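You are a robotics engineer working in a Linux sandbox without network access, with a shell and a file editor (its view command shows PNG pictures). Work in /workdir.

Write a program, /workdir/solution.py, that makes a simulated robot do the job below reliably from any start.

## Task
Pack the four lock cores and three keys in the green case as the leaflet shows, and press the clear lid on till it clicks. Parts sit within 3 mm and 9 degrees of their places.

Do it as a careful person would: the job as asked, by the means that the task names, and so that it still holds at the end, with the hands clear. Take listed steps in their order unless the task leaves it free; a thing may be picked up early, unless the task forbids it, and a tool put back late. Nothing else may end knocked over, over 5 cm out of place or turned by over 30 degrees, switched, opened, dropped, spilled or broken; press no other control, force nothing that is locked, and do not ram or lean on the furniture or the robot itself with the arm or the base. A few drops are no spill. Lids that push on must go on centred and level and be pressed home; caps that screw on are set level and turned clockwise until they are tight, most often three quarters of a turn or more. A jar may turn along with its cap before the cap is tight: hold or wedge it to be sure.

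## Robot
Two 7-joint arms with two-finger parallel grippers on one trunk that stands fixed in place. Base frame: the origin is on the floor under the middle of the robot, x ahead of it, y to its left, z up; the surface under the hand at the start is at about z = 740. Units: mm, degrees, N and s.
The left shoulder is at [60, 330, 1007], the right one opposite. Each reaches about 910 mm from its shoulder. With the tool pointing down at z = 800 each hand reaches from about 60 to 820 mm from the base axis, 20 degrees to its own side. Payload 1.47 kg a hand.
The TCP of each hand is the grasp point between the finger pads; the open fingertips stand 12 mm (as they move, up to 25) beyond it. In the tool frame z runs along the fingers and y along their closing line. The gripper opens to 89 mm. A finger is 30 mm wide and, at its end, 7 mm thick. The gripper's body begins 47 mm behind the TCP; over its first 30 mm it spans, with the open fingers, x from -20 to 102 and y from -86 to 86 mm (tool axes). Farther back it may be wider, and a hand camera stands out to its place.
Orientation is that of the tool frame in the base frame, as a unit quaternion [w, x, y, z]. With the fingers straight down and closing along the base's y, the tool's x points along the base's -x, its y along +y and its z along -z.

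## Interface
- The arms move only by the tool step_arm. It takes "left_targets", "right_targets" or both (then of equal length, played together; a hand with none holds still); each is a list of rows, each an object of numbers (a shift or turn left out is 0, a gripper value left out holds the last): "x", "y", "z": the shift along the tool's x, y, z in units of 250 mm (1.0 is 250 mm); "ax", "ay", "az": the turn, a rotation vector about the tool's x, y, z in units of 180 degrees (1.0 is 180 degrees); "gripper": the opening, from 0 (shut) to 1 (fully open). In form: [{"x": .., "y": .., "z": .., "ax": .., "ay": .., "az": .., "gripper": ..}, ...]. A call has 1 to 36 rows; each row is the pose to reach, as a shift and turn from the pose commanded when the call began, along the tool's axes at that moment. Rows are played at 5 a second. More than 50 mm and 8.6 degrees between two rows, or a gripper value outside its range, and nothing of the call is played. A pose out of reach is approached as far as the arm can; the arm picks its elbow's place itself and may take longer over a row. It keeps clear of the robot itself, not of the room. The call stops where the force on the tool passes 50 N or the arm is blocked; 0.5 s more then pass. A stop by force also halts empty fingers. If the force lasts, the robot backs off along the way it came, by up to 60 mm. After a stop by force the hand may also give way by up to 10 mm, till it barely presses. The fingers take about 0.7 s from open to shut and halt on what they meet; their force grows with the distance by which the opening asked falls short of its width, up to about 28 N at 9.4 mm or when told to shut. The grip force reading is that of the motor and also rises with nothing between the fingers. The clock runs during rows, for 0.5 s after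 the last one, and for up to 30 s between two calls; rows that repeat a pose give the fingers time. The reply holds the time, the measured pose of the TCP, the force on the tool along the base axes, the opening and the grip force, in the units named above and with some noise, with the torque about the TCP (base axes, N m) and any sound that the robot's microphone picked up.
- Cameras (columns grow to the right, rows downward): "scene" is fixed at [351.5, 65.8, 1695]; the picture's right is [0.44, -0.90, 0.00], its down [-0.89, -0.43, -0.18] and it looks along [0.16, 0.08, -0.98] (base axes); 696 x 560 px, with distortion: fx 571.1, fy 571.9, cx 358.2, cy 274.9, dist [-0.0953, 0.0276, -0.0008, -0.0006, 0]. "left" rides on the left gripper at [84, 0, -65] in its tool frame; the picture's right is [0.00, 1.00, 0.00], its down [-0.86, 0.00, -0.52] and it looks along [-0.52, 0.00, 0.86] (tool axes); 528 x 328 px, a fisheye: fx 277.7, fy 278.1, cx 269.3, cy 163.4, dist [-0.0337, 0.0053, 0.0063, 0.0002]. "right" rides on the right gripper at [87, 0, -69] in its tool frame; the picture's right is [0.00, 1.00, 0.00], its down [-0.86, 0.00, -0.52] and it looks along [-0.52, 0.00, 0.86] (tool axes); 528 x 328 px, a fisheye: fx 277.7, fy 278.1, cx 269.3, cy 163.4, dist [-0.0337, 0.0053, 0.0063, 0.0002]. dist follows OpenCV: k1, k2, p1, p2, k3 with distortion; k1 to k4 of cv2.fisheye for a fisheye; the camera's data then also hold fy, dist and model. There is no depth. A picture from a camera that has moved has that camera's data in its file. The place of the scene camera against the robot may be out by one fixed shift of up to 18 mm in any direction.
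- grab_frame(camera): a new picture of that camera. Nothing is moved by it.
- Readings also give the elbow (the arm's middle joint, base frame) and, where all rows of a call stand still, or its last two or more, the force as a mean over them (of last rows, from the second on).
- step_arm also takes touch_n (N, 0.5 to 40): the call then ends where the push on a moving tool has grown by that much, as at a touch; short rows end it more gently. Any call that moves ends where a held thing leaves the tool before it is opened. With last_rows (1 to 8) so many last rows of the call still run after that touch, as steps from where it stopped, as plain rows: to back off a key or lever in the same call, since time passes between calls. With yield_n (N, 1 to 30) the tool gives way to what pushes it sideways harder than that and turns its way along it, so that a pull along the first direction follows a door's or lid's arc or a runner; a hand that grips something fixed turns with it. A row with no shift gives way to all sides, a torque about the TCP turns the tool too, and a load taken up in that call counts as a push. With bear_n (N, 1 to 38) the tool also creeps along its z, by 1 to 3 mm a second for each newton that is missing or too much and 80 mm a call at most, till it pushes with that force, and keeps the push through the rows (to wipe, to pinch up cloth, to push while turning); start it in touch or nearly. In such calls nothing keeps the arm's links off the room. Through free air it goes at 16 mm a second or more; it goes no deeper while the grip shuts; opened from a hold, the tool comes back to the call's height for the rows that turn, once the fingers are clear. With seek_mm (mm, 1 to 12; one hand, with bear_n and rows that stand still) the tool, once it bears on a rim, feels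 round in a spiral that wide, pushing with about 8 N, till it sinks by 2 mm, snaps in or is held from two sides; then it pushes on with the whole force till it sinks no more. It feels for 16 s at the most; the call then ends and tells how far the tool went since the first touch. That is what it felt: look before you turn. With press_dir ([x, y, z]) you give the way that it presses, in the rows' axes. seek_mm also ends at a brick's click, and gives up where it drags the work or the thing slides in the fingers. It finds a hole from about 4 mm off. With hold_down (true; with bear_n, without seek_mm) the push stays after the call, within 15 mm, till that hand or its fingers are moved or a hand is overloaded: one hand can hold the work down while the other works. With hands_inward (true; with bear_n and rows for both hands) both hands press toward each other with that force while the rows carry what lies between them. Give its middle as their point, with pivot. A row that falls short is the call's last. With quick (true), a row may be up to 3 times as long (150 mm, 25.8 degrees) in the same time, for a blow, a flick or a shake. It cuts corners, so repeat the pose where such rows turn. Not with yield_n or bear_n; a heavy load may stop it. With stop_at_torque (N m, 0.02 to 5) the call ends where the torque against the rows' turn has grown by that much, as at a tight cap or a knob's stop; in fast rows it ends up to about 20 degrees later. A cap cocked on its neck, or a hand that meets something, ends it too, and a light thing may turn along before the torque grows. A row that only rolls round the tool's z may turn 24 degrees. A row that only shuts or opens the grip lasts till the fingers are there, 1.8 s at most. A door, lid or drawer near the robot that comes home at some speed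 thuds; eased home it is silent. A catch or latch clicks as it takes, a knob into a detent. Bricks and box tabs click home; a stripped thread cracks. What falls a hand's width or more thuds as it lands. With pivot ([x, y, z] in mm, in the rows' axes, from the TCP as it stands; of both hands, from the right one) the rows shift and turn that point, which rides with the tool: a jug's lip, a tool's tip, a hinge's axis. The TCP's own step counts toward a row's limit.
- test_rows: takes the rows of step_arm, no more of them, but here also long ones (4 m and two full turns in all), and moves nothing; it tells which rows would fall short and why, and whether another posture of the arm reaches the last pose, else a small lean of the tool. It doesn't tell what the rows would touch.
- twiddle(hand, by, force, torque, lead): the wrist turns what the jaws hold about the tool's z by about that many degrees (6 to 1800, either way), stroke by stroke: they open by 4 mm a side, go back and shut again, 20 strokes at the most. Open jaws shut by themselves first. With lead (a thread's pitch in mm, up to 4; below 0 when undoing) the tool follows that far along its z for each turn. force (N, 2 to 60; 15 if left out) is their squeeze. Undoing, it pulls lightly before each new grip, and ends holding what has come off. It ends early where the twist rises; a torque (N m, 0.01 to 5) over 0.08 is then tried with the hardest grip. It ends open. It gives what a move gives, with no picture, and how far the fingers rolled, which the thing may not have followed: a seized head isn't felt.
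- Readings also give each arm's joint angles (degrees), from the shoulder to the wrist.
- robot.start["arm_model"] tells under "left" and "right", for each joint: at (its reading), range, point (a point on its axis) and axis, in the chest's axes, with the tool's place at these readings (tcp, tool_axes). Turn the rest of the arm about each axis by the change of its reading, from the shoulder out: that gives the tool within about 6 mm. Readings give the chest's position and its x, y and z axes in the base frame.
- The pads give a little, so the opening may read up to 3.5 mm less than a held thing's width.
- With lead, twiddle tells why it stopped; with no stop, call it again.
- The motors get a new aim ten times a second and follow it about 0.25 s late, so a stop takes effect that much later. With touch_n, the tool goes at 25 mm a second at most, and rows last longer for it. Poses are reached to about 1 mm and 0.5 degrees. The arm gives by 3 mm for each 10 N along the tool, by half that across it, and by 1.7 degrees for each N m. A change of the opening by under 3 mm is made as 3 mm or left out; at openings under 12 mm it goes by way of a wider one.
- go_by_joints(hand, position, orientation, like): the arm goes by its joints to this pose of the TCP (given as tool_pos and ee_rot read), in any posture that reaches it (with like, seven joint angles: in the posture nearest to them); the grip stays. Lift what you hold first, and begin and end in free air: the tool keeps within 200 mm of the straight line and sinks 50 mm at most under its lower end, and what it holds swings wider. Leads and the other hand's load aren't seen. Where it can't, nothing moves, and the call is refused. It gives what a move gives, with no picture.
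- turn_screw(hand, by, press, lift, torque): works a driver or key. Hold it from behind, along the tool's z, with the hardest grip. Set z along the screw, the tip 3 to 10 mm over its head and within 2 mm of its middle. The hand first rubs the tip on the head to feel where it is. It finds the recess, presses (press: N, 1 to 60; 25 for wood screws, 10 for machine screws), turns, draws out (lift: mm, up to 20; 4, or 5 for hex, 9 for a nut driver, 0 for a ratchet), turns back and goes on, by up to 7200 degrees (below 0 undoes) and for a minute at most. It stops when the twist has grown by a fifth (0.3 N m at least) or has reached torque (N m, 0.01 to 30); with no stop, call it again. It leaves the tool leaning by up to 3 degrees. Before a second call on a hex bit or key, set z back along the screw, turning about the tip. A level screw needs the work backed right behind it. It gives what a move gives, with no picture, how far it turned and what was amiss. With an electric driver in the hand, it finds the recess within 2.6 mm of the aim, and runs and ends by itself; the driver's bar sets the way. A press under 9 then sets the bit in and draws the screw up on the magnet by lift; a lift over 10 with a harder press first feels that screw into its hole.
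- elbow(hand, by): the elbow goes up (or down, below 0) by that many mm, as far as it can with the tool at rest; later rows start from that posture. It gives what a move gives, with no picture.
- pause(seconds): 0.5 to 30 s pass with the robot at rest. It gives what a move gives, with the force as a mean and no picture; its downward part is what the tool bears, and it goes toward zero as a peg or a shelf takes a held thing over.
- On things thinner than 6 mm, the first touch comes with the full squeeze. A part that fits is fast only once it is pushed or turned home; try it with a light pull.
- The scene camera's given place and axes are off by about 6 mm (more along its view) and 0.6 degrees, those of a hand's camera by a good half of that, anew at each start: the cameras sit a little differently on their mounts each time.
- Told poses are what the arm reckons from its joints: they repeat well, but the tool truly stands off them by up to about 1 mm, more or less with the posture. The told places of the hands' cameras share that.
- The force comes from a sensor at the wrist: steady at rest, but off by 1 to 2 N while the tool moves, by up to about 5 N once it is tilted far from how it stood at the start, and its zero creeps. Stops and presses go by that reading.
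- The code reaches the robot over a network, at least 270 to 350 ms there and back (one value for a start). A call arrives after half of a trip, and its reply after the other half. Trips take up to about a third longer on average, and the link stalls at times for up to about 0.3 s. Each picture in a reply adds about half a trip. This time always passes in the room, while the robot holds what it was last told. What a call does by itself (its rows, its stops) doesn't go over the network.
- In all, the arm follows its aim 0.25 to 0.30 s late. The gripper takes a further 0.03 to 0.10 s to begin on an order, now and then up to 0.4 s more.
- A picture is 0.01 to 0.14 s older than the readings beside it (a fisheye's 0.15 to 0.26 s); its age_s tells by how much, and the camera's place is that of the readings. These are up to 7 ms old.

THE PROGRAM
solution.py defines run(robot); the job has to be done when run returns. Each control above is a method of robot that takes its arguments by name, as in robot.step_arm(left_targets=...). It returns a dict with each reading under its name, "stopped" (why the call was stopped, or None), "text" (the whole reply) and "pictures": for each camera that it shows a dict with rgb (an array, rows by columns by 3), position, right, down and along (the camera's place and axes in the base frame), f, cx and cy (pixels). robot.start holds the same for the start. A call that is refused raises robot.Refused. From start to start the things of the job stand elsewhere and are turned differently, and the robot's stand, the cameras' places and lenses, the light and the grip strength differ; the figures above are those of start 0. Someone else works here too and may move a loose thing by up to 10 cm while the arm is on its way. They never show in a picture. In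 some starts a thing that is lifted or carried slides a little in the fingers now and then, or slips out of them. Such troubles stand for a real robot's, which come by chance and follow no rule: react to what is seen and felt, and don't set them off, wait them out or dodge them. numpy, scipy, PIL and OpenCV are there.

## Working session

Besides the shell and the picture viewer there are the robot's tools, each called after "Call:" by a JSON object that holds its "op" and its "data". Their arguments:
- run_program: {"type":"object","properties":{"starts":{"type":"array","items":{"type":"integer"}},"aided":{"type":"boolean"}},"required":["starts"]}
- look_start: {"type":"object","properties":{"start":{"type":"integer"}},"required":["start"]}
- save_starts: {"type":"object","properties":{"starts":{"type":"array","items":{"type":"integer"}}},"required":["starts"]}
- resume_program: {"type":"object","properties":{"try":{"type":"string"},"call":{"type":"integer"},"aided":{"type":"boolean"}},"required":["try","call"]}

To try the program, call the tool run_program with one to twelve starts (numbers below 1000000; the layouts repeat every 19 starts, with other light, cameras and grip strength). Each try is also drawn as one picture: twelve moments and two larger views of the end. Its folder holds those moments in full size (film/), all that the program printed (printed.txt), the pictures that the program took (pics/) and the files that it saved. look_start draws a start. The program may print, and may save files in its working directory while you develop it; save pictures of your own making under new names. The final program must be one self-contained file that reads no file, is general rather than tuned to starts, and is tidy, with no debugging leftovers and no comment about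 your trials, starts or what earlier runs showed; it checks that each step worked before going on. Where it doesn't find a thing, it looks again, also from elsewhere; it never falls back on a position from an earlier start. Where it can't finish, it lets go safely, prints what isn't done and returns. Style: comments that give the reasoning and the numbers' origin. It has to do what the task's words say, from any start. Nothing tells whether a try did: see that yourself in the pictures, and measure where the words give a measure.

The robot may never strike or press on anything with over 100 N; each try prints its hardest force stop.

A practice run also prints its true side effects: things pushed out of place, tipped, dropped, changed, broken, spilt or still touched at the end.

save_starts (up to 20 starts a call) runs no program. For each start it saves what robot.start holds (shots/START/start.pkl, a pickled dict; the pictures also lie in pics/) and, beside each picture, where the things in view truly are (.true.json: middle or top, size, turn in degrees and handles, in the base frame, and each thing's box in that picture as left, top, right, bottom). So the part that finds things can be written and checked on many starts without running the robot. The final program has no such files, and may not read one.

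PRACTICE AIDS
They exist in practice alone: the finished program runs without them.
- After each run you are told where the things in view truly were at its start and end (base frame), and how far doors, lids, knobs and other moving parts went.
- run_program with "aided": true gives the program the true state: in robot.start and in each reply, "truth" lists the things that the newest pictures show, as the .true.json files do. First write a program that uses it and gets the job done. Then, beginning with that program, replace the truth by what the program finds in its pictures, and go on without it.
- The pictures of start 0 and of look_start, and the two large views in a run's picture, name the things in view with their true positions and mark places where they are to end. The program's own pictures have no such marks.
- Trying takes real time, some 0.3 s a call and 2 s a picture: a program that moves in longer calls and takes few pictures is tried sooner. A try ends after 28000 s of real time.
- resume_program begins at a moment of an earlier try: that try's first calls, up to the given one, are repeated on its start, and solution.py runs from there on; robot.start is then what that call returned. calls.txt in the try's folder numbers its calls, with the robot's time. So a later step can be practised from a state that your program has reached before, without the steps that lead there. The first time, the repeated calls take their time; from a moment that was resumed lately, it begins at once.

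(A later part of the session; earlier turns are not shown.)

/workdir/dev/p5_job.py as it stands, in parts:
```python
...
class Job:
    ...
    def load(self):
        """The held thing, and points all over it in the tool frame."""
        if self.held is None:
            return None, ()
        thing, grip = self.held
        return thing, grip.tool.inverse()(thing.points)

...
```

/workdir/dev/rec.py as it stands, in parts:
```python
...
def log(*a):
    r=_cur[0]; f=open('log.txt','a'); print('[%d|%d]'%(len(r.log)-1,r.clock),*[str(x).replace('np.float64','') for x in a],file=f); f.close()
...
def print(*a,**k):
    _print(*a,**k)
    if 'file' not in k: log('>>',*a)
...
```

```bash
cd /workdir; awk -F'[][|]' '$2>780 && $2<960' runs/020_start103/log.txt | grep -v "hunt\|ground\|gripped" | cut -c1-170 | head -24; grep -A12 "(-156, 65, -65)" runs/020_start103/log.txt | cut -c1-170 | tail -14;  python3 - <<'E'
import pickle
L=pickle.load(open('/workdir/runs/022_start102/log.pkl','rb'))
for i in range(46,53):
    n,k,r=L[i]; print(i,n,{x:(v if 'targets' not in x else [round(v[-1][a]*250,1) for a in 'xyz']+[len(v)]) for x,v in k.items()},r.get('right_tool_pos'),r.get('right_force'),r.get('right_gripper_width'),r.get('stopped'))
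E
```

```text
[788|1219] measured black key 4 0.7  [489.3  41.8 742.5] moved 1.4 tilt 90 -155
[793|1229] refused left (-155, 65, -65) (0, 25, 25)
[794|1229] refused left (-155, 65, -65) (0, 25, 25)
[797|1231] plan black key right hold 1 2 21.6 low final False cost 10.4 pick (-155, 0, 0) place (-155, 0, 0) goal [-171.7  109.9  -33.5]
[812|1254] set down [-0.2 -0.4  0.4] [-0.8  0.  -0.4] 22.0
[817|1261] refused left (-155, 65, -65) (0, 25, 25)
[818|1261] refused left (-155, 65, -65) (0, 25, 25)
[821|1263] plan black key right hold 1 2 21.6 low final False cost 10.3 pick (-155, 0, 0) place (-155, 0, 0) goal [-171.7  109.9  -33.5]
[838|1288] measured black key 4 0.71  [489.7  41.5 743. ] moved 1.4 tilt 90 -156
[841|1294] refused left (-156, 65, -65) (0, 25, 25)
[842|1294] refused left (-156, 65, -65) (0, 25, 25)
[845|1297] plan black key right hold 1 2 21.6 low final False cost 10.7 pick (-156, 0, 0) place (-155, 0, 0) goal [-171.7  109.9  -33.5]
[860|1320] set down [ 0.5 -0.7  0.9] [-1.5  0.4 -0.3] 22.0
[865|1327] refused left (-155, 65, -65) (0, 25, 25)
[866|1327] refused left (-155, 65, -65) (0, 25, 25)
[869|1329] plan black key right hold 1 2 21.6 low final False cost 10.3 pick (-155, 0, 0) place (-155, 0, 0) goal [-171.7  109.9  -33.5]
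[888|1358] measured black key 4 0.7  [490.3  41.4 742.6] moved 0.8 tilt 90 -155
[892|1366] refused left (-155, 65, -65) (0, 25, 25)
[893|1366] refused left (-155, 65, -65) (0, 25, 25)
[896|1369] plan black key right hold 1 2 21.6 low final False cost 10.4 pick (-155, 0, 0) place (-155, 0, 0) goal [-171.7  109.9  -33.5]
[911|1392] set down [-0.4  0.2  0.5] [-1.2 -0.2 -0.5] 22.0
[916|1399] refused left (-155, 65, -65) (0, 25, 25)
[917|1399] refused left (-155, 65, -65) (0, 25, 25)
[920|1401] plan black key right hold 1 2 21.6 low final False cost 10.3 pick (-155, 0, 0) place (-155, 0, 0) goal [-171.7  109.9  -33.5]
[1406|2088] measured black key 4 0.69  [489.9  40.5 742.6] moved 1.0 tilt 90 -156
[1407|2088] plan black key left hold 1 2 21.6 low final True cost 22.3 pick (-156, 65, -65) place (0, 25, 25) goal [15. -0. 39.]
[1415|2103] ground [ 0.1 -0.3 -0.9] [-1.6  3.2 -0.4]
[1418|2106] gripped 22.0 28.2 [-1.8  3.2 -0.8] off [-0.8  0.3  0.4]
[1423|2116] case [-0.5  0.1 -0.1] -0.36 0.96
[1426|2122] above [ 0.4  0.1 -0. ]
[1428|2128] poke 0 0 True 8.8 of 9.0 [-0.8  1.   0.1] [0.2 0.5 0.2]
[1435|2138] felt -0.7 [-0.4  0.9  1.3] (0, 20, 20)
[1439|2143] plan brass key right hold 0 0 2.9  final True cost 1.7 pick (90, 3, 0) place (90, 0, 0) goal [ 15. -38.  27.]
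[1448|2155] measured brass key 2 0.8  [ 672.7 -215.4  773. ] moved 1.6 tilt 3 179
[1449|2155] plan brass key right hold 0 0 2.9  final True cost 0.7 pick (-91, 3, 0) place (-90, 0, 0) goal [ 15. -38.  27.]
[1456|2170] gripped 2.4 23.8 [-1.  -0.2 -0.8] off [ 0.9 -0.   0.4]
[1460|2174] INJECT brass key 6 17 [ 657.8 -173.7  884.2]
[1461|2176] >> dropped on purpose; trying again
46 step_arm {'right_targets': [0.0, 0.0, 7.5, 11], 'touch_n': 2.5} [548.3, -210.5, 770.6] [-0.5, 0.5, 0.3] 58.0 stopped in row 9 (right hand): the force on the tool changed by as much as was asked; the commanded pose now lies on the row's line, as far along as the tool got
47 step_arm {'right_targets': [0.0, 0.0, -0.9, 1]} [548.2, -210.9, 771.9] [-0.3, 0.7, -0.3] 58.0 None
48 pause {'seconds': 0.5} [548.2, -210.9, 771.9] [-0.5, 0.5, -0.3] 58.0 None
49 step_arm {'right_targets': [0.0, 0.0, 0.0, 1]} [550.2, -212.1, 775.8] [-0.3, -2.1, 7.7] 0.0 None
50 step_arm {'right_targets': [0.0, 0.0, 0.0, 1]} [550.0, -211.9, 776.8] [-0.4, 1.2, 2.1] 7.6 None
51 step_arm {'right_targets': [0.1, -0.2, -74.3, 3]} [547.4, -210.2, 846.3] [-0.6, 0.2, -0.1] 8.0 None
52 step_arm {'right_targets': [0.0, -0.0, -4.8, 1]} [548.0, -210.2, 850.5] [-0.9, 0.2, -0.6] 8.0 None
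```

```bash
cd /workdir/dev; ls; wc -l p*.py rec.py; cat build.sh; cat p1_motion.py
```

```text
ba0.py
base.py
build.sh
cache_013_start40.pkl
cache_013_start42.pkl
cache_013_start43.pkl
cache_013_start44.pkl
cache_014_start38.pkl
cache_014_start40.pkl
cache_014_start41.pkl
cache_014_start42.pkl
cache_014_start43.pkl
cache_014_start46.pkl
cache_014_start47.pkl
cache_014_start48.pkl
cache_014_start49.pkl
cache_014_start50.pkl
cache_014_start51.pkl
cache_015_start58.pkl
cache_015_start60.pkl
cache_015_start66.pkl
cache_015_start67.pkl
cache_015_start68.pkl
cache_015_start69.pkl
cache_015_start71.pkl
cache_015_start72.pkl
cache_015_start74.pkl
cache_015_start75.pkl
cache_016_start76.pkl
cache_016_start81.pkl
cache_016_start82.pkl
cache_016_start85.pkl
cache_018_start86.pkl
cache_018_start88.pkl
cache_018_start89.pkl
cache_018_start90.pkl
cache_018_start93.pkl
cache_018_start94.pkl
cache_018_start95.pkl
cache_019_start88.pkl
cache_019_start94.pkl
cache_019_start96.pkl
cache_019_start97.pkl
cache_020_start102.pkl
cam.py
cand0.pkl
cand1.pkl
collect.py
collect2.py
cov0.pkl
cov1.pkl
drops.py
ds.py
e1.py
e2.py
e3.py
e4.py
fix.pkl
gs.py
ins.py
lg.py
m0.npy
mk3.py
o1.txt
o2.txt
old
p1_motion.py
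p2_vision.py
p3_find.py
p4_things.py
p5_job.py
phys.py
poses0.pkl
poses1.pkl
raw.py
rec.py
rest0.pkl
rest1.pkl
rest2.pkl
rest3.pkl
rows.pkl
rp.py
sh.py
sheet.py
t_1.py
t_10.py
t_11.py
t_12.py
t_13.py
t_14.py
t_15.py
t_16.py
t_17.py
t_18.py
t_19.py
t_2.py
t_20.py
t_21.py
t_22.py
t_23.py
t_24.py
t_25.py
t_26.py
t_3.py
t_30.py
t_31.py
t_4.py
t_5.py
t_6.py
t_7.py
t_8.py
t_9.py
t_b.py
t_c.py
t_c2.py
t_cal.py
t_cal2.py
t_d.py
t_d2.py
t_d3.py
t_f.py
t_f2.py
t_g.py
t_h.py
t_k.py
t_l.py
t_ly.py
t_m.py
t_p.py
t_s.py
t_s2.py
t_s3.py
t_v.py
x1.py
x2.py
x3.py
x3b.py
  265 p1_motion.py
  307 p2_vision.py
   91 p3_find.py
  449 p4_things.py
  564 p5_job.py
   51 phys.py
   33 rec.py
 1760 total
cd /workdir/dev; cat p1_motion.py p2_vision.py p3_find.py p4_things.py p5_job.py $1 rec.py > ../solution.py; python3 -m pyflakes ../solution.py 2>/dev/null; python3 -c "import ast;ast.parse(open('/workdir/solution.py').read())"
"""Pack four lock cores and three keys in the green case and press its lid on."""
import functools
import itertools
from collections import namedtuple

import cv2
import numpy as np
from scipy.optimize import least_squares
from scipy.spatial.transform import Rotation

X, Y, Z = np.eye(3)


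class Trouble(Exception):
    """A step did not work; the text says which."""


# ---------------------------------------------------------------- geometry

def turn(axis, degrees):
    return cv2.Rodrigues(np.radians(degrees) * np.asarray(axis, float))[0]


def unit(v):
    v = np.asarray(v, float)
    return v / np.maximum(np.linalg.norm(v, axis=-1, keepdims=True), 1e-9)


def wrap(degrees, period=360):
    return (degrees + period / 2) % period - period / 2


def heading(v):
    return np.degrees(np.arctan2(v[1], v[0]))


def spoke(degrees):
    return np.array([np.cos(np.radians(degrees)), np.sin(np.radians(degrees)), 0])


def corners(low, high):
    return np.array(list(itertools.product(*zip(low, high))), float)


class Pose:
    """A place and an attitude; a @ b is b, given in a's frame, seen from outside."""

    def __init__(self, p=(0, 0, 0), R=np.eye(3)):
        self.p, self.R = np.array(p, float), np.array(R, float)

    def __matmul__(self, other):
        return Pose(self.p + self.R @ other.p, self.R @ other.R)

    def __call__(self, points):
        return np.asarray(points, float) @ self.R.T + self.p

    def inverse(self):
        return Pose(-self.R.T @ self.p, self.R.T)

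    def shifted(self, by):
        return Pose(self.p + by, self.R)

    def toward(self, other, share):
        twist = Rotation.from_matrix(self.R.T @ other.R).as_rotvec()
        return Pose(self.p + share * (other.p - self.p),
                    self.R @ Rotation.from_rotvec(share * twist).as_matrix())

    def gap(self, other):
        """Distance (mm) and angle (degrees) to another pose."""
        return (np.linalg.norm(other.p - self.p),
                np.degrees(Rotation.from_matrix(self.R.T @ other.R).magnitude()))

    @property
    def yaw(self):
        return heading(self.R[:, 0])


def level(p, yaw=0.0):
    return Pose(p, turn(Z, yaw))


FINGERS_DOWN = np.diag([-1.0, 1.0, -1.0])


def attitude(yaw, pitch=0.0, roll=0.0):
    """Tool attitude. At yaw 0 the fingers close along y and the camera is on the robot's
    side; pitch leans the hand about the closing line, above 0 toward its camera."""
    return turn(Z, yaw) @ turn(X, roll) @ turn(Y, -pitch) @ FINGERS_DOWN


def split(R):
    """An attitude as a yaw (degrees) and then a lean (a level rotation vector)."""
    axis = np.cross(-Z, R[:, 2])
    lean = unit(axis) * np.arctan2(np.linalg.norm(axis), -R[2, 2])
    return heading((Rotation.from_rotvec(-lean).as_matrix() @ R @ FINGERS_DOWN)[:, 0]), lean


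# ---------------------------------------------------------------- the arms

FULL_OPENING = 88.8
CAMERA = (85, 0, -67)  # a hand's camera in the tool frame, near enough for planning
REACH = 628  # shoulder to wrist joint; the arm is straight at 649 and is driven to about 638
WRIST_BACK, WRIST_ASIDE = 247, 76  # the wrist joint from the TCP, from the arm model
WRIST_GAP = 25  # the last joint ends about where the camera faces the shoulder: stay this far off


def fingertip(opening):
    """How far the fingertips stand beyond the TCP (they swing on links; found by touch)."""
    return np.interp(opening, [0, 17, 25, 40, 62, 75, 89], [24.8, 25.3, 25.2, 24.3, 20.8, 17.5, 12.3])


def gripper_boxes(opening):
    """The gripper as boxes (low, high) in the tool frame: the body, the camera, the wrist, and
    each finger's end, shank and links (from the data sheet and the hand's own pictures)."""
    tip, half = fingertip(opening), opening / 2
    boxes = [((-20, -52, -150), (38, 52, -50)), ((66, -18, -100), (104, 18, -47)), ((-45, -45, -260), (45, 45, -120))]
    for wide, near, far, high, low in ((15, 0, 7, 0, 43), (11, 6, 13.5, 7.5, 43), (15, -3, 24, 40, 58),
                                       (15, -3, 46 - half / 10, 56, 100)):
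        for side in (-1, 1):
            y0, y1 = sorted((side * (half + near), side * (half + far)))
            boxes.append(((-wide, y0, tip - low), (wide, y1, tip - high)))
    return boxes


def skin(low, high, spacing):
    """Points all over the surface of a box."""
    axes = [np.linspace(a, b, int(np.ceil((b - a) / spacing)) + 1) for a, b in zip(low, high)]
    points = np.stack(np.meshgrid(*axes), -1).reshape(-1, 3)
    return points[(np.isclose(points, low) | np.isclose(points, high)).any(1)]


@functools.lru_cache(maxsize=None)
def gripper_skin(opening):
    """Closest together on the fingers, which go between things."""
    return np.vstack([skin(*box, spacing) for box, spacing in
                      zip(gripper_boxes(opening), (18, 13, 45, 4.5, 4.5, 7.5, 7.5, 15, 15, 22, 22))])


# What is learnt of a hand's camera at each start: the error of its told place, and its colour cast.
Mount = namedtuple("Mount", "fix cast")


class Hand:
    """One arm, driven by poses in the base frame."""

    def __init__(self, robot, side):
        self.robot, self.side = robot, side
        self.sign = 1 if side == "left" else -1
        chest = Pose(robot.start["chest position"], np.array(robot.start["chest axes"]).T)
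        self.shoulder = chest(robot.start["arm_model"][side]["point"][0])
        self.heard = ""
        self.read(robot.start)
        self.aim = self.pose
        self.settled = False
        self.mount = Mount(Pose(), np.ones(3))
        self.case = None  # the case's pose as this arm reckons it

    def read(self, reply):
        w, x, y, z = reply[self.side + "_ee_rot"]
        self.pose = Pose(reply[self.side + "_tool_pos"], Rotation.from_quat([x, y, z, w]).as_matrix())
        self.opening = reply[self.side + "_gripper_width"]
        self.squeeze = reply[self.side + "_finger_force"]
        self.force = np.array(reply[self.side + "_force"], float)
        self.joints = reply[self.side + "_joint angles"]
        self.stopped = reply["stopped"]
        self.heard += str(reply.get("heard", ""))

    def stretch(self, pose):
        """Distance from the shoulder to the wrist joint, with that joint on the near side."""
        wrist = pose.p - WRIST_BACK * pose.R[:, 2] - self.shoulder
        along = wrist @ pose.R[:, 2]
        return np.hypot(along, np.linalg.norm(wrist - along * pose.R[:, 2]) - WRIST_ASIDE)

    def winding(self, pose):
        """The last joint's angle, 0 to 360 from one of its ends to the other."""
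        return (split(pose.R)[0] - heading(pose.p - self.shoulder)) % 360

    def reaches(self, pose):
        return self.stretch(pose) < REACH and WRIST_GAP < self.winding(pose) < 360 - WRIST_GAP

    def route(self, start, goal, step, swing):
        """Poses from start to goal, turning the way round that the last joint allows."""
        (yaw0, lean0), (yaw1, lean1) = split(start.R), split(goal.R)
        spin = wrap(yaw1 - yaw0)
        spin += 360 * round((self.winding(goal) - self.winding(start) - spin) / 360)
        angle = np.hypot(spin, np.degrees(np.linalg.norm(lean1 - lean0)))
        count = max(1, int(np.ceil(max(start.gap(goal)[0] / step, angle / swing))))
        return [Pose(start.p + t * (goal.p - start.p),
                     Rotation.from_rotvec(lean0 + t * (lean1 - lean0)).as_matrix() @ attitude(yaw0 + t * spin))
                for t in np.arange(1, count + 1) / count]

    def rows(self, poses, opening=None):
        rows, twist = [], np.zeros(3)
        for pose in poses:
            step = self.aim.inverse() @ pose
            short = Rotation.from_matrix(step.R).as_rotvec() / np.pi
            # Past half a turn, the rotation vector has to keep growing, not flip over.
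            twist = min((short, short - 2 * unit(short)), key=lambda v: np.linalg.norm(v - twist))
            values = np.r_[step.p / 250, twist]
            rows.append(dict(zip(("x", "y", "z", "ax", "ay", "az"), map(float, values))))
            if opening is not None:
                rows[-1]["gripper"] = float(np.clip(opening / FULL_OPENING, 0, 1))
        return rows

    def play(self, poses, opening=None, tolerance=5, **options):
        """Runs through the poses; tells whether the arm got to the last one unstopped."""
        self.settled = False
        for first in range(0, len(poses), 36):
            part = poses[first:first + 36]
            self.read(self.robot.step_arm(**{self.side + "_targets": self.rows(part, opening)}, **options))
            distance, angle = self.pose.gap(part[-1])
            if self.stopped or distance > tolerance or angle > 3:
                self.aim = self.pose
                return False
            self.aim = part[-1]
        return True

    def path(self, start, goals, step=40, swing=7.5):
        poses = [start]
        for goal in goals:
            poses += self.route(poses[-1], goal, step, swing)
        return poses[1:]

    def can_follow(self, goals):
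        """Asks the robot, which also knows its joints' ends, its trunk and the other arm."""
        rows = self.rows(self.path(self.aim, goals, 400, 45)[:36])
        return "fall short" not in self.robot.test_rows(**{self.side + "_targets": rows})["text"]

    def move(self, *goals, step=40):
        if not self.play(self.path(self.aim, goals, step)):
            raise Trouble(f"the {self.side} arm was stopped on its way ({self.stopped})")

    def feel(self, goal, force, step):
        """Goes straight to the goal unless it touches something; tells whether it got there."""
        return self.play(self.path(self.aim, [goal], step), touch_n=force)

    def rest(self):
        """Lets the arm settle. The joints move in steps worth half a millimetre, so the
        record of the commanded pose is drawn only part of the way to each reading."""
        if not self.settled:
            self.read(self.robot.pause(seconds=0.5))
            self.aim = self.aim.toward(self.pose, 1.0 if self.aim.gap(self.pose)[0] > 1.5 else 0.3)
            self.settled = True

    def set_opening(self, opening):
        self.play([self.aim], opening)

    def reset_posture(self, pose):
        """Goes to the pose by the joints, into the plain posture with the elbow up."""
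        x, y, z, w = Rotation.from_matrix(pose.R).as_quat()
        like = [-self.sign * heading(pose.p - self.shoulder), 15, 0, 95, 0, 70,
                self.sign * (self.winding(pose) - 180)]
        self.read(self.robot.go_by_joints(hand=self.side, position=pose.p.tolist(),
                                          orientation=[w, x, y, z], like=[float(a) for a in like]))
        self.aim, self.settled = self.pose, False

    def raise_elbow(self):
        """The elbow drifts sideways over many turns of the hand, which costs reach."""
        if abs(self.joints[2]) > 35:
            self.read(self.robot.elbow(hand=self.side, by=150))

    def look(self):
        self.rest()
        picture = self.robot.grab_frame(camera=self.side)["pictures"][self.side]
        return View(picture, self.mount, self.pose, self.opening)
```

```bash
cd /workdir/dev; cat p4_things.py
```

```text
# ---------------------------------------------------------------- what is in the way

# An upright obstacle that reaches down to the table: a rectangle, grown all round by a radius.
Block = namedtuple("Block", "x y yaw half_x half_y top radius")


def block(frame, middle, half, top):
    return Block(*frame((*middle, 0))[:2], frame.yaw, *half, top, 0)


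def distances(blocks, points):
    """The distance (below 0: depth) of each point to each block."""
    x, y, yaw, half_x, half_y, top, radius = np.array(blocks, np.float32).T[..., None]
    points = np.asarray(points, np.float32).reshape(-1, 3)
    dx, dy, above = points[:, 0] - x, points[:, 1] - y, points[:, 2] - top
    cos, sin = np.cos(np.radians(yaw)), np.sin(np.radians(yaw))
    u, v = np.abs(dx * cos + dy * sin) - half_x, np.abs(dy * cos - dx * sin) - half_y
    aside = np.hypot(np.maximum(u, 0), np.maximum(v, 0)) + np.minimum(np.maximum(u, v), 0) - radius
    return np.where((aside > 0) & (above > 0), np.hypot(aside, above), np.maximum(aside, above))


class Room:
    """The kit's fixtures and the board's neighbours, placed by the case, and the loose things."""

    def __init__(self, case):
        self.things = []
        self.place(case)

    def place(self, case):
        self.case = level((*case.p[:2], FOAM), case.yaw)
        self.board = board = self.case @ Pose((-CASE_ON_BOARD[0], -CASE_ON_BOARD[1], BOARD - FOAM))
        self.leaflet = board @ Pose((148, 0, TABLE - BOARD))  # as near as it can stand, till it is seen
        self.whole = board((-70, 0, 0)), (230, 375)  # middle and half size of the patch that things may be in
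        self.floors = [block(board, (0, 0), (2000, 2000), TABLE), block(board, (0, 0), BOARD_HALF, BOARD)]
        self.foam, self.base = block(case, (0, 0), (26, 59), FOAM), block(case, (0, 0), (29.5, 62.5), 762)
        self.jig = [block(case, (0, y), (38.5, 12), 755.5) for y in (40, -40)] + [block(case, (0, 0), (17, 71.5), 755.5)]
        self.holders = [block(case, (x, 150), (13, 42), 763) for x in (35, -25)]
        self.stands = [block(case, (-25, -138), (8, 41), 763), block(case, (35, -138), (8, 14), 763)]
        self.neighbours = [block(board, (0, 540), (140, 180), 786), block(board, (0, 540), (120, 150), 895),
                           block(board, (40, -520), (200, 150), 781)]  # basket, its heap, folded shirts

    @property
    def cruise(self):
        """A height clear of the whole kit, on which the lid reaches 808, and of anything stood on end."""
        return max([826] + [thing.block().top + 15 for thing in self.things if not thing.lost])

    def blocks(self, without=None, graze=0):
        """graze lowers their tops, for fingertips that may go right down to what a thing lies on."""
        kit = self.floors + [self.foam, self.base] + self.jig + self.holders + self.stands
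        kit += [thing.block() for thing in self.things if thing is not without and not thing.lost]
        return [part._replace(top=part.top - graze) for part in kit] + self.neighbours

    def gaps(self, points, blocks):
        """How far the points stay from each block, and from the leaflet, which leans back 20 degrees."""
        paper = self.leaflet.inverse()(points) @ (turn(Y, 20) @ -X)
        return np.r_[distances(blocks, points).min(1), paper.min()]

    def heights(self, points, without=None, margin=-2):
        """The highest top within margin of each point. As it stands, that is what a thing would rest on:
        one that touches a wall lies beside it, and the base's ledge is too narrow to bear it."""
        blocks = [part for part in self.blocks(without) if margin > 0 or part != self.base]
        under = distances(blocks, points * [1, 1, 0]) < margin
        return (under * np.array([[b.top] for b in blocks])).max(0).reshape(points.shape[:-1])

    def bare(self, points, height, room=4):
        """Where a core could rest at this height, with so much room round its middle."""
        on = distances([self.floors[1], self.foam], points * [1, 1, 0])
        ground = {TABLE: on[0] > 4, BOARD: (on[0] < 2) & (on[1] > 0), FOAM: on[1] < 0}[height]
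        others = self.stands + self.neighbours + [t.block() for t in self.things if t.packed or (isinstance(t, Lid) and not t.lost)]
        ground &= distances(others + [self.base] * (height != FOAM), points * [1, 1, 0]).min(0) > room
        return (ground & (self.leaflet.inverse()(points)[..., 0].ravel() < -room)).reshape(points.shape[:-1])

    def free_spots(self, thing):
        """Places on the bare table in front of the board, to set a thing down in between."""
        spots = [self.board((-200, y, TABLE - BOARD)) for y in (40, -40, 120, -120, 200)]
        return [spot for spot in spots if all(np.linalg.norm((other.middle - spot)[:2]) > 40 + thing.size + other.size
                                              for other in self.things if other is not thing and not other.lost)]


# ---------------------------------------------------------------- the things to pack

# Where a thing can be pinched, in its own frame: the point between the pads and their closing
# line; what the jaws then read, and their openings before and after; how far up the pads the point
# should be. A hold with a cost is a makeshift, only good for moving the thing to a better place.
Hold = namedtuple("Hold", "point axis width opening release bite cost")
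# A hand's pose on a Hold, in the thing's frame. low: the fingertips go down to the ground.
Grip = namedtuple("Grip", "hold tool cost low")
SCOOP = 10  # the cost of the best grip that is on no Hold
PITCHES = [sign * pitch for pitch in (6, 12, 18, 24, 30, 36, 45, 55, 65) for sign in (1, -1)] + [0]


def pinch_misfit(points):
    """How badly the pads would hold a body with these points (tool axes, from between the fingertips).
    It slips out if it is met on a slant or by the pads' very edges, or widens beyond them."""
    bites = np.c_[15 - np.abs(points[:, 0]), -points[:, 2]]
    within, near = (bites.min(1) > margin for margin in (1, -2))
    if within.sum() < 4:
        return np.inf
    part, shallow = points[within], np.maximum((8, 4) - bites[within], 0) @ (2, 3)
    low, high = part[:, 1].min(), part[:, 1].max()
    sides = part[:, 1] < low + 0.8, part[:, 1] > high - 0.8
    slant = np.linalg.norm(part[sides[0], None, ::2] - part[sides[1], ::2], axis=2).min() / (high - low + 3)
    widening = np.ptp(points[near, 1]) - (high - low)
    return 30 * slant + max(shallow[side].min() for side in sides) + 5 * widening + abs(low + high) / 2


def resting(tilts, spins=(0,), step=15):
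    """Attitudes, with the thing spun about its own z, tipped by tilt, and headed every way."""
    return [turn(Z, yaw) @ turn(Y, tilt) @ turn(Z, spin) for tilt in tilts for spin in spins for yaw in range(0, 360, step)]


class Thing:
    """Its frame has the origin in the middle of its top, and z up, as it stands in the case.
    Its attitudes are: standing; fallen, on level ground; askew, leaning on something."""
    spins = (0, 180)  # turns about z that leave it looking the same
    shorts = (0, 4, 8, 12)  # how far short of its seat it may be let go, to sink by itself
    distance, grain = 85, 3.0  # from the TCP for a close look; step of a search
    inside = np.zeros((0, 3))  # points of a known colour
    packed, lost, snags = False, True, 0

    def __init__(self, room, pose):
        self.room, self.pose = room, pose
        self.centre = -self.height / 2 * Z
        self.box = np.array([(-self.half[0], -self.half[1], -self.height), (*self.half, 0)])
        self.size = np.linalg.norm(self.box[1] - self.centre)
        self.points = np.vstack([solid.edges.points for solid in self.solids])
        self.failures = []  # where it was thought to be when a look or a grip did not find it
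        self.bad_widths = []  # of the grips that have failed since it was last moved

    @property
    def upright(self):
        return self.pose.R[2, 2] > 0.997

    @property
    def middle(self):
        return self.pose(self.centre)

    def about(self, middle, R):
        return Pose(middle - R @ self.centre, R)

    def resting_on(self, spot, R):
        return self.about(spot - ((self.points - self.centre) @ R[2]).min() * Z, R)

    def block(self):
        points = self.pose(self.points)
        middle, size, yaw = cv2.minAreaRect(points[:, :2].astype(np.float32))
        return Block(*middle, yaw, size[0] / 2, size[1] / 2, points[:, 2].max(), 0)

    def alike(self, pose):
        """Poses in which it would look the same; a round thing that lies is not rolled."""
        return [pose @ level((0, 0, 0), spin) for spin in (self.spins if pose.R[2, 2] > 0.997 else (0, 180))]

    def fit_to_pack(self, grip):
        """Whether this grip holds it truly enough to bring it into its seat."""
        return grip.hold.cost == 0 and self.upright

    def nests(self):
        """Poses in which it stands sunk in something."""
        return [self.room.case @ Pose(seat + (self.height - self.depth) * Z) for seat in self.seats]

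    def grips(self):
        """The ways to take it as it lies. The pads may stand aside of the point, to get past a
        wall, or to take a low thing with the corner of a leaning finger."""
        grips, own = [], self.pose.inverse()
        for hold, side in itertools.product(self.holds, (1,) if self.upright else (1, -1)):
            point, axis = self.pose(hold.point), side * self.pose.R @ hold.axis
            if abs(axis[2]) > 0.55:
                continue
            height = max(point[2] - self.room.heights(point + np.outer((1, -1), hold.width / 2 * axis), self).max(), 1.4) - 0.5
            for pitch in PITCHES:
                R = attitude(heading(axis) - 90, pitch, np.degrees(np.arcsin(axis[2])))
                slope, steep, places = R[2, 0], -R[2, 2], []
                corner = [(height * abs(slope) - 15) * np.sign(slope)] if height < 4 and pitch else []
                for aside in [0, 5, -5, 9, -9, 12, -12] + corner:
                    bite = (height - 15 * abs(slope) - aside * slope) / steep
                    if bite > min(3.5, 0.95 * height * steep):
                        places.append((aside, min(bite, hold.bite), bite < hold.bite))
                for aside, bite, low in places:
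                    tool = own @ Pose(point - R @ (aside, 0, fingertip(hold.width) - bite), R)
                    grips.append(Grip(hold, tool, hold.cost + 0.6 * (abs(aside) - abs(places[0][0])), low))
        return grips

    def scoops(self):
        """Makeshift grips, for when it lies too near something for any of its holds: level jaws come down
        as far as they can on both sides of some part of it, with nothing else between them."""
        grips, own, middle = [], self.pose.inverse(), self.middle * [1, 1, 0]
        points, ground = self.pose(self.points), Chart(middle, (self.size + 130,) * 2, 1.0)
        heights = self.room.heights(ground.points, self, 2.8) + 0.5
        for yaw, pitch, aside, play in itertools.product(range(0, 180, 15), (0, 15, -15, 35, -35), range(-32, 33, 4), (9, 4)):
            flat = level(middle, heading(self.pose.R[:, 2]) + yaw) @ Pose(aside * X)
            part = flat.inverse()(points)
            part = part[np.abs(part[:, 0]) < 17]
            if len(part) < 4 or np.ptp(part[:, 1]) + play > FULL_OPENING:
                continue
            span, R = np.ptp(part[:, 1]), attitude(0, pitch)
            opening, tip = round(max(span + play, 12)), fingertip(span)
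            tool = flat @ Pose((0, part[:, 1].min() + span / 2, part[:, 2].min() - 3) - tip * R[:, 2], R)
            fingers = tool(np.vstack([gripper_skin(gap) + (tip - fingertip(gap)) * Z for gap in (opening, opening // 2, 0)]))
            x, y = np.round(fingers - ground.points[0, 0]).astype(int).T[:2].clip(0, len(heights) - 1)
            lift = (heights[x, y] - fingers[:, 2]).max()
            tool = tool.shifted(max(lift, 0) * Z)
            misfit = pinch_misfit(tool.inverse()(points) - tip * Z)
            if misfit < np.inf:
                hold = Hold(None, None, span, opening, opening, 0, SCOOP)
                grips += [Grip(hold, own @ tool @ level((0, 0, 0), spin), SCOOP + misfit + 9 - play, lift > 0) for spin in (0, 180)]
        return grips

    def passed_by(self, grip):
        """Whether the open fingers come down past it."""
        swept = grip.tool(gripper_skin(grip.hold.opening)) + np.outer((0, 5, 10, 20), self.pose.R[2])[:, None]
        return all((swept @ solid.normals.T - solid.offsets).max(-1).min() > 1 for solid in self.solids)

    def edges(self, pose, view):
        """The edges, in its own frame, that a view shows of it at this pose."""
        shown, eye = [], pose.inverse()(view.camera.p)
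        for solid in self.solids:
            shown.append(solid.seen_from(eye))
            for other in self.solids:
                if other is not solid:
                    shown[-1] = shown[-1][~other.hides(shown[-1].points, eye)]
        edges = sum(shown[1:], shown[0])
        sunk = self.room.heights(pose.p[None], self)[0] - pose.p[2] - 1 if pose.R[2, 2] > 0.997 else -self.height - 1
        return edges[edges.points[:, 2] > min(sunk, -10)]

    def matches(self, views, middle, half, kinds):
        """(likeness, pose) where it may be in a patch of the room, in so many kinds of attitude."""
        found = [polish(self, views, pose) for pose in self.nests() if (np.abs(pose.p - middle)[:2] < half).all()]
        counts = np.ceil(np.array(half) / 45).astype(int)
        for tile in itertools.product(*map(range, counts)):
            spot = middle[:2] + ((2 * np.array(tile) + 1) / counts - 1) * half
            for attitudes in (self.standing, self.fallen, self.askew)[:kinds]:
                found += search(self, views, spot, half / counts, attitudes)
        return found

    def taken(self, places):
        """Which of these places for its middle belong to another thing of its kind."""
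        others = [other.middle for other in self.room.things
                  if other is not self and type(other) is type(self) and not other.lost]
        return (np.linalg.norm((places[:, None] - np.reshape(others, (-1, 3)))[..., :2], axis=2) < 11).any(1)

    def sightings(self, views, middle, half, kinds):
        """The best match at each place, best first. Failures near a place make it doubtful."""
        found, distinct = [], []
        for score, pose in self.matches(views, middle, np.array(half), kinds):
            if not self.taken(pose(self.centre)[None])[0]:
                failures = sum(np.linalg.norm(pose(self.centre) - place) < 18 for place in self.failures)
                found.append((max(score - 0.05 * failures, min(score, self.least)), pose))
        for score, pose in sorted(found, key=lambda pair: -pair[0]):
            if all(np.linalg.norm(pose(self.centre) - other(self.centre)) > 18 for _, other in distinct):
                distinct.append((score, pose))
        return distinct

    def shows_in(self, view):
        """False if the picture shows that it is gone from its pose."""
        return not likeness(self, [view], self.middle[None], self.pose.R[None], 2)[0, 0] < self.least

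    def settle(self, views, pose):
        """The pose, with what the outline leaves open decided."""
        return pose

    def measure(self, views, kinds):
        """Finds it again in close views and, if it is there, measures its pose. Returns its likeness."""
        score, pose = next(iter(self.sightings(views, self.middle, (18, 18), kinds)), (0, None))
        if score < self.least:
            return score
        pose = self.settle(views, pose)
        middle, edges = pose(self.centre), {view: self.edges(pose, view) for view in views}

        def moved(numbers):
            return self.about(middle + numbers[:3], turn(Z, numbers[3]) @ pose.R)

        numbers, _ = fit_edges(views, lambda n, view: edges[view].placed(moved(n)), np.zeros(4), (2, 2, 1, 2), (3, 2, 1.5))
        self.pose = moved(numbers)
        return score


class Core(Thing):
    name, half, height = "lock core", (8.3, 8.3), 27
    seats, depth, push = HOLES, 15, 20  # mm into the foam; N to seat it
    spins, least = range(0, 360, 15), 0.55
    solids = [Solid(disc(8.2), -2.5, 0, shiny=True), Solid(disc(6.05), -27, -1, shiny=True)]
    standing, fallen = [np.eye(3)], resting([84]) + [turn(Y, 180)]  # lying, the thin end sags by 6 degrees
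    askew = resting([30, 62, 100, 115])
    stages = [standing, resting([84], step=30)]
    holds = [Hold(-1.2 * Z, Y, 16.4, 30, 22.5, 7.5, 0), Hold(-22 * Z, Y, 12.2, 28, 22.5, 5, 6)]  # flange, body

    def block(self):
        return Block(*self.pose.p[:2], 0, 0, 0, self.pose.p[2], 8.3) if self.upright else super().block()

    def matches(self, views, middle, half, kinds):
        """Steel on the grey table has a faint outline. Its shine is the surer sign, and adds to the likeness."""
        signs, headings = [], np.arange(0, 180, 15)
        for ground in (TABLE, BOARD, FOAM):
            faces, streaks = (Chart((*middle[:2], ground + up), half + 12, 1.5) for up in (self.height, 11))
            bare = self.room.bare(faces.points, ground) & (np.abs(faces.points - middle)[..., :2] < half).all(-1)
            if ground != FOAM:  # there, each slot looks like a keyway
                signs += [(score, Pose(point)) for score, point, _ in peaks(faces, bare * faces.vote(views, face_score, 6), 0.55)]
            scores = streaks.vote(views, lambda chart, colour: streak_score(chart, colour, headings), 8)
            signs += [(score, self.resting_on(point - 11 * Z, self.fallen[index + end]))
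                      for score, point, index in peaks(streaks, bare * scores, 0.6) for end in (0, 12)]
        found = super().matches(views, middle, half, kinds) if max(half) < 150 else []
        for score, pose in sorted(signs, key=lambda sign: -sign[0])[:40]:
            like, pose = polish(self, views, pose)
            found.append((like + 0.3 * (score - 0.4), pose))
        return found


class Key(Thing):
    height, depth, push, least = 48, 21, 15, 0.52
    seats, inside = SLOTS, np.array([(0, y, z) for y in (-7, 0, 7) for z in (-7, -11, -15)], float)
    standing, fallen = [turn(Y, -3)], resting([90]) + resting([78, 90, 102], [90]) + resting([180])[:12]
    askew = resting([78, 102]) + resting([60, 125], [0, 90]) + resting([80, 100], [-40, 40])
    # Flat or on edge with the head toward the robot, the hand can lean nearly in line with it.
    stages = [[turn(Z, yaw) @ turn(Y, -90) @ turn(Z, spin) for yaw in (0, 25, -25) for spin in (0, 90)]]

    def __init__(self, room, pose, brass):
        self.name, self.half, self.brass = *(("brass key", (1.45, 10.8)) if brass else ("black key", (2.5, 10.8))), brass
        flat = Pose(R=np.array([Y, Z, X]).T)
        # Right halves of the head (a plate with its corners cut off), the shoulder and the blade.
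        self.solids = [Solid(half + [(-y, z) for y, z in half[::-1]], -thick, thick, flat) for half, thick in (
            ([(6.4, -20.5), (10.8, -16.1), (10.8, -4.1), (6.7, 0)], self.half[0]),
            ([(5, -25), (5, -19)], 1.15), ([(1.6, -48), (3.6, -45.5), (3.6, -24)], 1.1))]
        # By the head's faces; by its edges.
        self.holds = [Hold(-9 * Z, X, 2 * self.half[0], 20, 14, 5, 0), Hold(-10 * Z, Y, 21.6, 32, 28, 5, 2)]
        super().__init__(room, pose)

    def fit_to_pack(self, grip):
        """It won't stand on the table, so it has to go in from wherever it lies level."""
        return grip.hold.cost < SCOOP and (self.upright or abs(self.pose.R[2, 2]) < 0.25)

    def nests(self):
        return super().nests() + [self.room.case @ Pose(top, self.standing[0]) for top in KEY_STANDS]

    def tint(self, colour):
        """How like its colour these log colours are, 0 to 1."""
        warmth = colour[..., 0] - colour[..., 2]
        if self.brass:
            return np.clip((warmth - 0.45) / 0.25 + np.maximum(colour[..., 0] - 5.3, 0) * 4, 0, 1)
        return np.clip((4.55 - colour.mean(-1)) / 0.3, 0, 1) * np.clip((0.25 - np.abs(warmth)) / 0.15, 0, 1)


class Lid(Thing):
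    name, half, height = "lid", (29.4, 62.3), 47
    seats, depth, push, shorts = [np.zeros(3)], 15, 44, (0,)
    distance, grain, least, WALL = 115, 5.0, 0.5, 2.4
    solids = [Solid(corners((-29.4, -62.3), half)[[0, 2, 3, 1]], -47, -0.2)]
    standing, fallen = resting([0], step=10)[:18], resting([90], step=10)[:18] + resting([90], [90], 10)[:18]
    askew = resting([15, 30, 75], step=10) + resting([12], [90], 10)
    # On its side or its back, it is first stood on end: each move can tip it by a quarter turn.
    stages = [[np.eye(3)], resting([90], [90], 30), resting([90, 180], step=90)]
    # Across it; the same with the closing line tilted, at the end of the arm's reach; from top to rim.
    holds = ([Hold(-11 * Z, X, 58.8, opening, 72, 10, 0) for opening in (76, 70)]
             + [Hold(np.array([0, y, z]), X, 58.8, 76, 72, 10, 3) for y in (0, 25, -25, 52, -52) for z in (-11, -36) if (y, z) != (0, -11)]
             + [Hold(z * Z, turn(Y, roll) @ X, 58.8, 88, 84, 10, 4) for z in (-14, -33) for roll in (12, -12, 20, -20, 28, -28)]
             + [Hold(np.array([x, y, -23.5]), Z, 47, 66, 62, 10, 3) for x in (24, -24) for y in (0, 57, -57)])

    def edges(self, pose, view):
        """It is clear, so all of its edges show; but the rim shows by its inside where the wall is seen from within."""
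        edges, eye = rectangle((0, 0, -0.2), self.half, (8, 16)), pose.inverse()(view.camera.p)
        for axis, sign in itertools.product((0, 1), (1, -1)):
            out, along = sign * np.eye(3)[axis], np.eye(3)[1 - axis] * (self.half[1 - axis] - self.WALL)
            within = eye @ out < self.half[axis] and eye[2] > -self.height
            middle = out * (self.half[axis] - self.WALL * within) - self.height * Z
            edges += line(middle - along, middle + along, (16, 8)[axis])
        outline = self.solids[0].seen_from(eye)
        return edges + outline[np.abs(outline.along[:, 2]) > 0.9][1::3]

    def settle(self, views, pose):
        """The outline is the same both ways up. A green line marks the rim, unless the lid stands on it."""
        def greenness(pose):
            ring, ridges = rectangle((0, 0, -46), (28.6, 61.5), (12, 24)).placed(pose), []
            for view in views:
                pixels, across = edge_normals(view, ring)
                rgb, seen = view.sample(pixels[:, None] + np.arange(-6, 7)[:, None] * across[:, None])
                green = np.log(rgb[seen.all(1)] + 10) @ (-0.5, 1, -0.5)
                ridges += list(green[:, 3:-3].max(1) - green[:, [0, -1]].max(1))
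            return np.clip(np.array(ridges) / 0.06, 0, 1).mean() + 0.3 * (pose.R[2, 2] > 0.7)

        return max((pose, self.about(pose(self.centre), pose.R @ turn(Y, 180))), key=greenness)


# ---------------------------------------------------------------- finding a thing's pose

def likeness(thing, views, middles, turns, slack):
    """How like the thing the pictures look at each of many poses that are near one another, 0 to 1:
    the share of its edges that show, and its colour. One score for each view; nan if out of sight."""
    mean, scores = thing.about(middles.mean(0), turns[0]), []
    for view in views:
        edges = thing.edges(mean, view)
        along = view.project(mean(edges.points + edges.along)) - view.project(mean(edges.points))
        directions = np.round(np.degrees(np.arctan2(along[:, 0], along[:, 1])) / 15).astype(int) % 12
        points = (np.vstack([edges.points, thing.inside]) - thing.centre) @ turns.transpose(0, 2, 1) @ view.camera.R
        pixels = view.lens(np.float32(points) + np.float32((middles - view.camera.p) @ view.camera.R)[:, None])
        columns, rows = (np.clip(pixels[..., i] + 0.5, 0, view.free.shape[1 - i] - 1).astype(np.int32) for i in (0, 1))
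        count = len(directions)
        values = view.edge_maps(slack)[directions, rows[:, :count], columns[:, :count]]
        seen = (values >= 0).sum(1)
        score = np.maximum(values, 0).sum(1) / np.maximum(seen, 1) / 100
        if len(thing.inside):
            inside = rows[:, count:], columns[:, count:]
            score *= 0.5 + 0.5 * thing.tint(np.log(view.rgb[inside] + 10)).mean(1)
            seen *= view.free[inside].all(1)
        scores.append(np.where(seen > 0.6 * count, score, np.nan))
    return np.array(scores)


def consensus(scores):
    """One score from those of the views. What few views see counts for less."""
    return np.nansum(scores, 0) / (np.maximum(np.isfinite(scores).sum(0), 1.5) + 0.15)


def polish(thing, views, pose, askew=False):
    """(likeness, a better pose nearby), by trying random changes that get smaller. Only a
    thing that is askew may change its tilt and height; that freedom is taken off its score."""
    middle, R, rng = pose(thing.centre), pose.R, np.random.default_rng(0)
    free = [1, 1, askew, askew, askew, pose.R[2, 2] < 0.997 or len(thing.standing) > 1]
    for scale in (1, 0.7, 0.45, 0.3, 0.2):
        changes = rng.normal(size=(150, 6)) * free * scale * (np.arange(150) > 0)[:, None]
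        middles = middle + 0.6 * thing.grain * changes[:, :3]
        turns = Rotation.from_rotvec(changes[:, 3:] * thing.grain / thing.size).as_matrix() @ R
        scores = consensus(likeness(thing, views, middles, turns, int(0.7 * thing.grain * scale)))
        best = np.argsort(-scores)[:4]
        middle, R = middles[best].mean(0), Rotation.from_matrix(turns[best]).mean().as_matrix()
    return scores.max() - 0.06 * askew, thing.about(middle, R)


def search(thing, views, middle, half, attitudes):
    """The best few (likeness, pose) of the thing, resting in these attitudes within half of middle."""
    spots = Chart((*middle, 0), half, thing.grain).points.reshape(-1, 3)
    spots = spots[~thing.taken(spots)]
    views = [view for view in views if view.covers(np.r_[middle, BOARD])]
    if not views or not len(spots):
        return []
    ground = Chart((*middle, 0), half + thing.size + 8, 1.0)
    heights, cells = thing.room.heights(ground.points, thing), np.round(spots - ground.points[0, 0]).astype(int)
    found = []
    for R in attitudes:
        points = (thing.points[::3] - thing.centre) @ R.T
        x, y = np.round(points[:, :2]).astype(int).T
        middles = spots + np.outer((heights[cells[:, :1] + x, cells[:, 1:2] + y] - points[:, 2]).max(1), Z)
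        scores = consensus(likeness(thing, views, middles, R[None], round(0.7 * thing.grain)))
        found += [(scores[i], thing.about(middles[i], R)) for i in np.argsort(-scores)[:4]]
    starts = []
    for _, pose in sorted(found, key=lambda pair: -pair[0]):
        if len(starts) < 6 and all(pose.gap(other)[0] > 2 * thing.grain or pose.gap(other)[1] > 20 for other in starts):
            starts.append(pose)
    return [polish(thing, views, pose, attitudes is thing.askew) for pose in starts]
```

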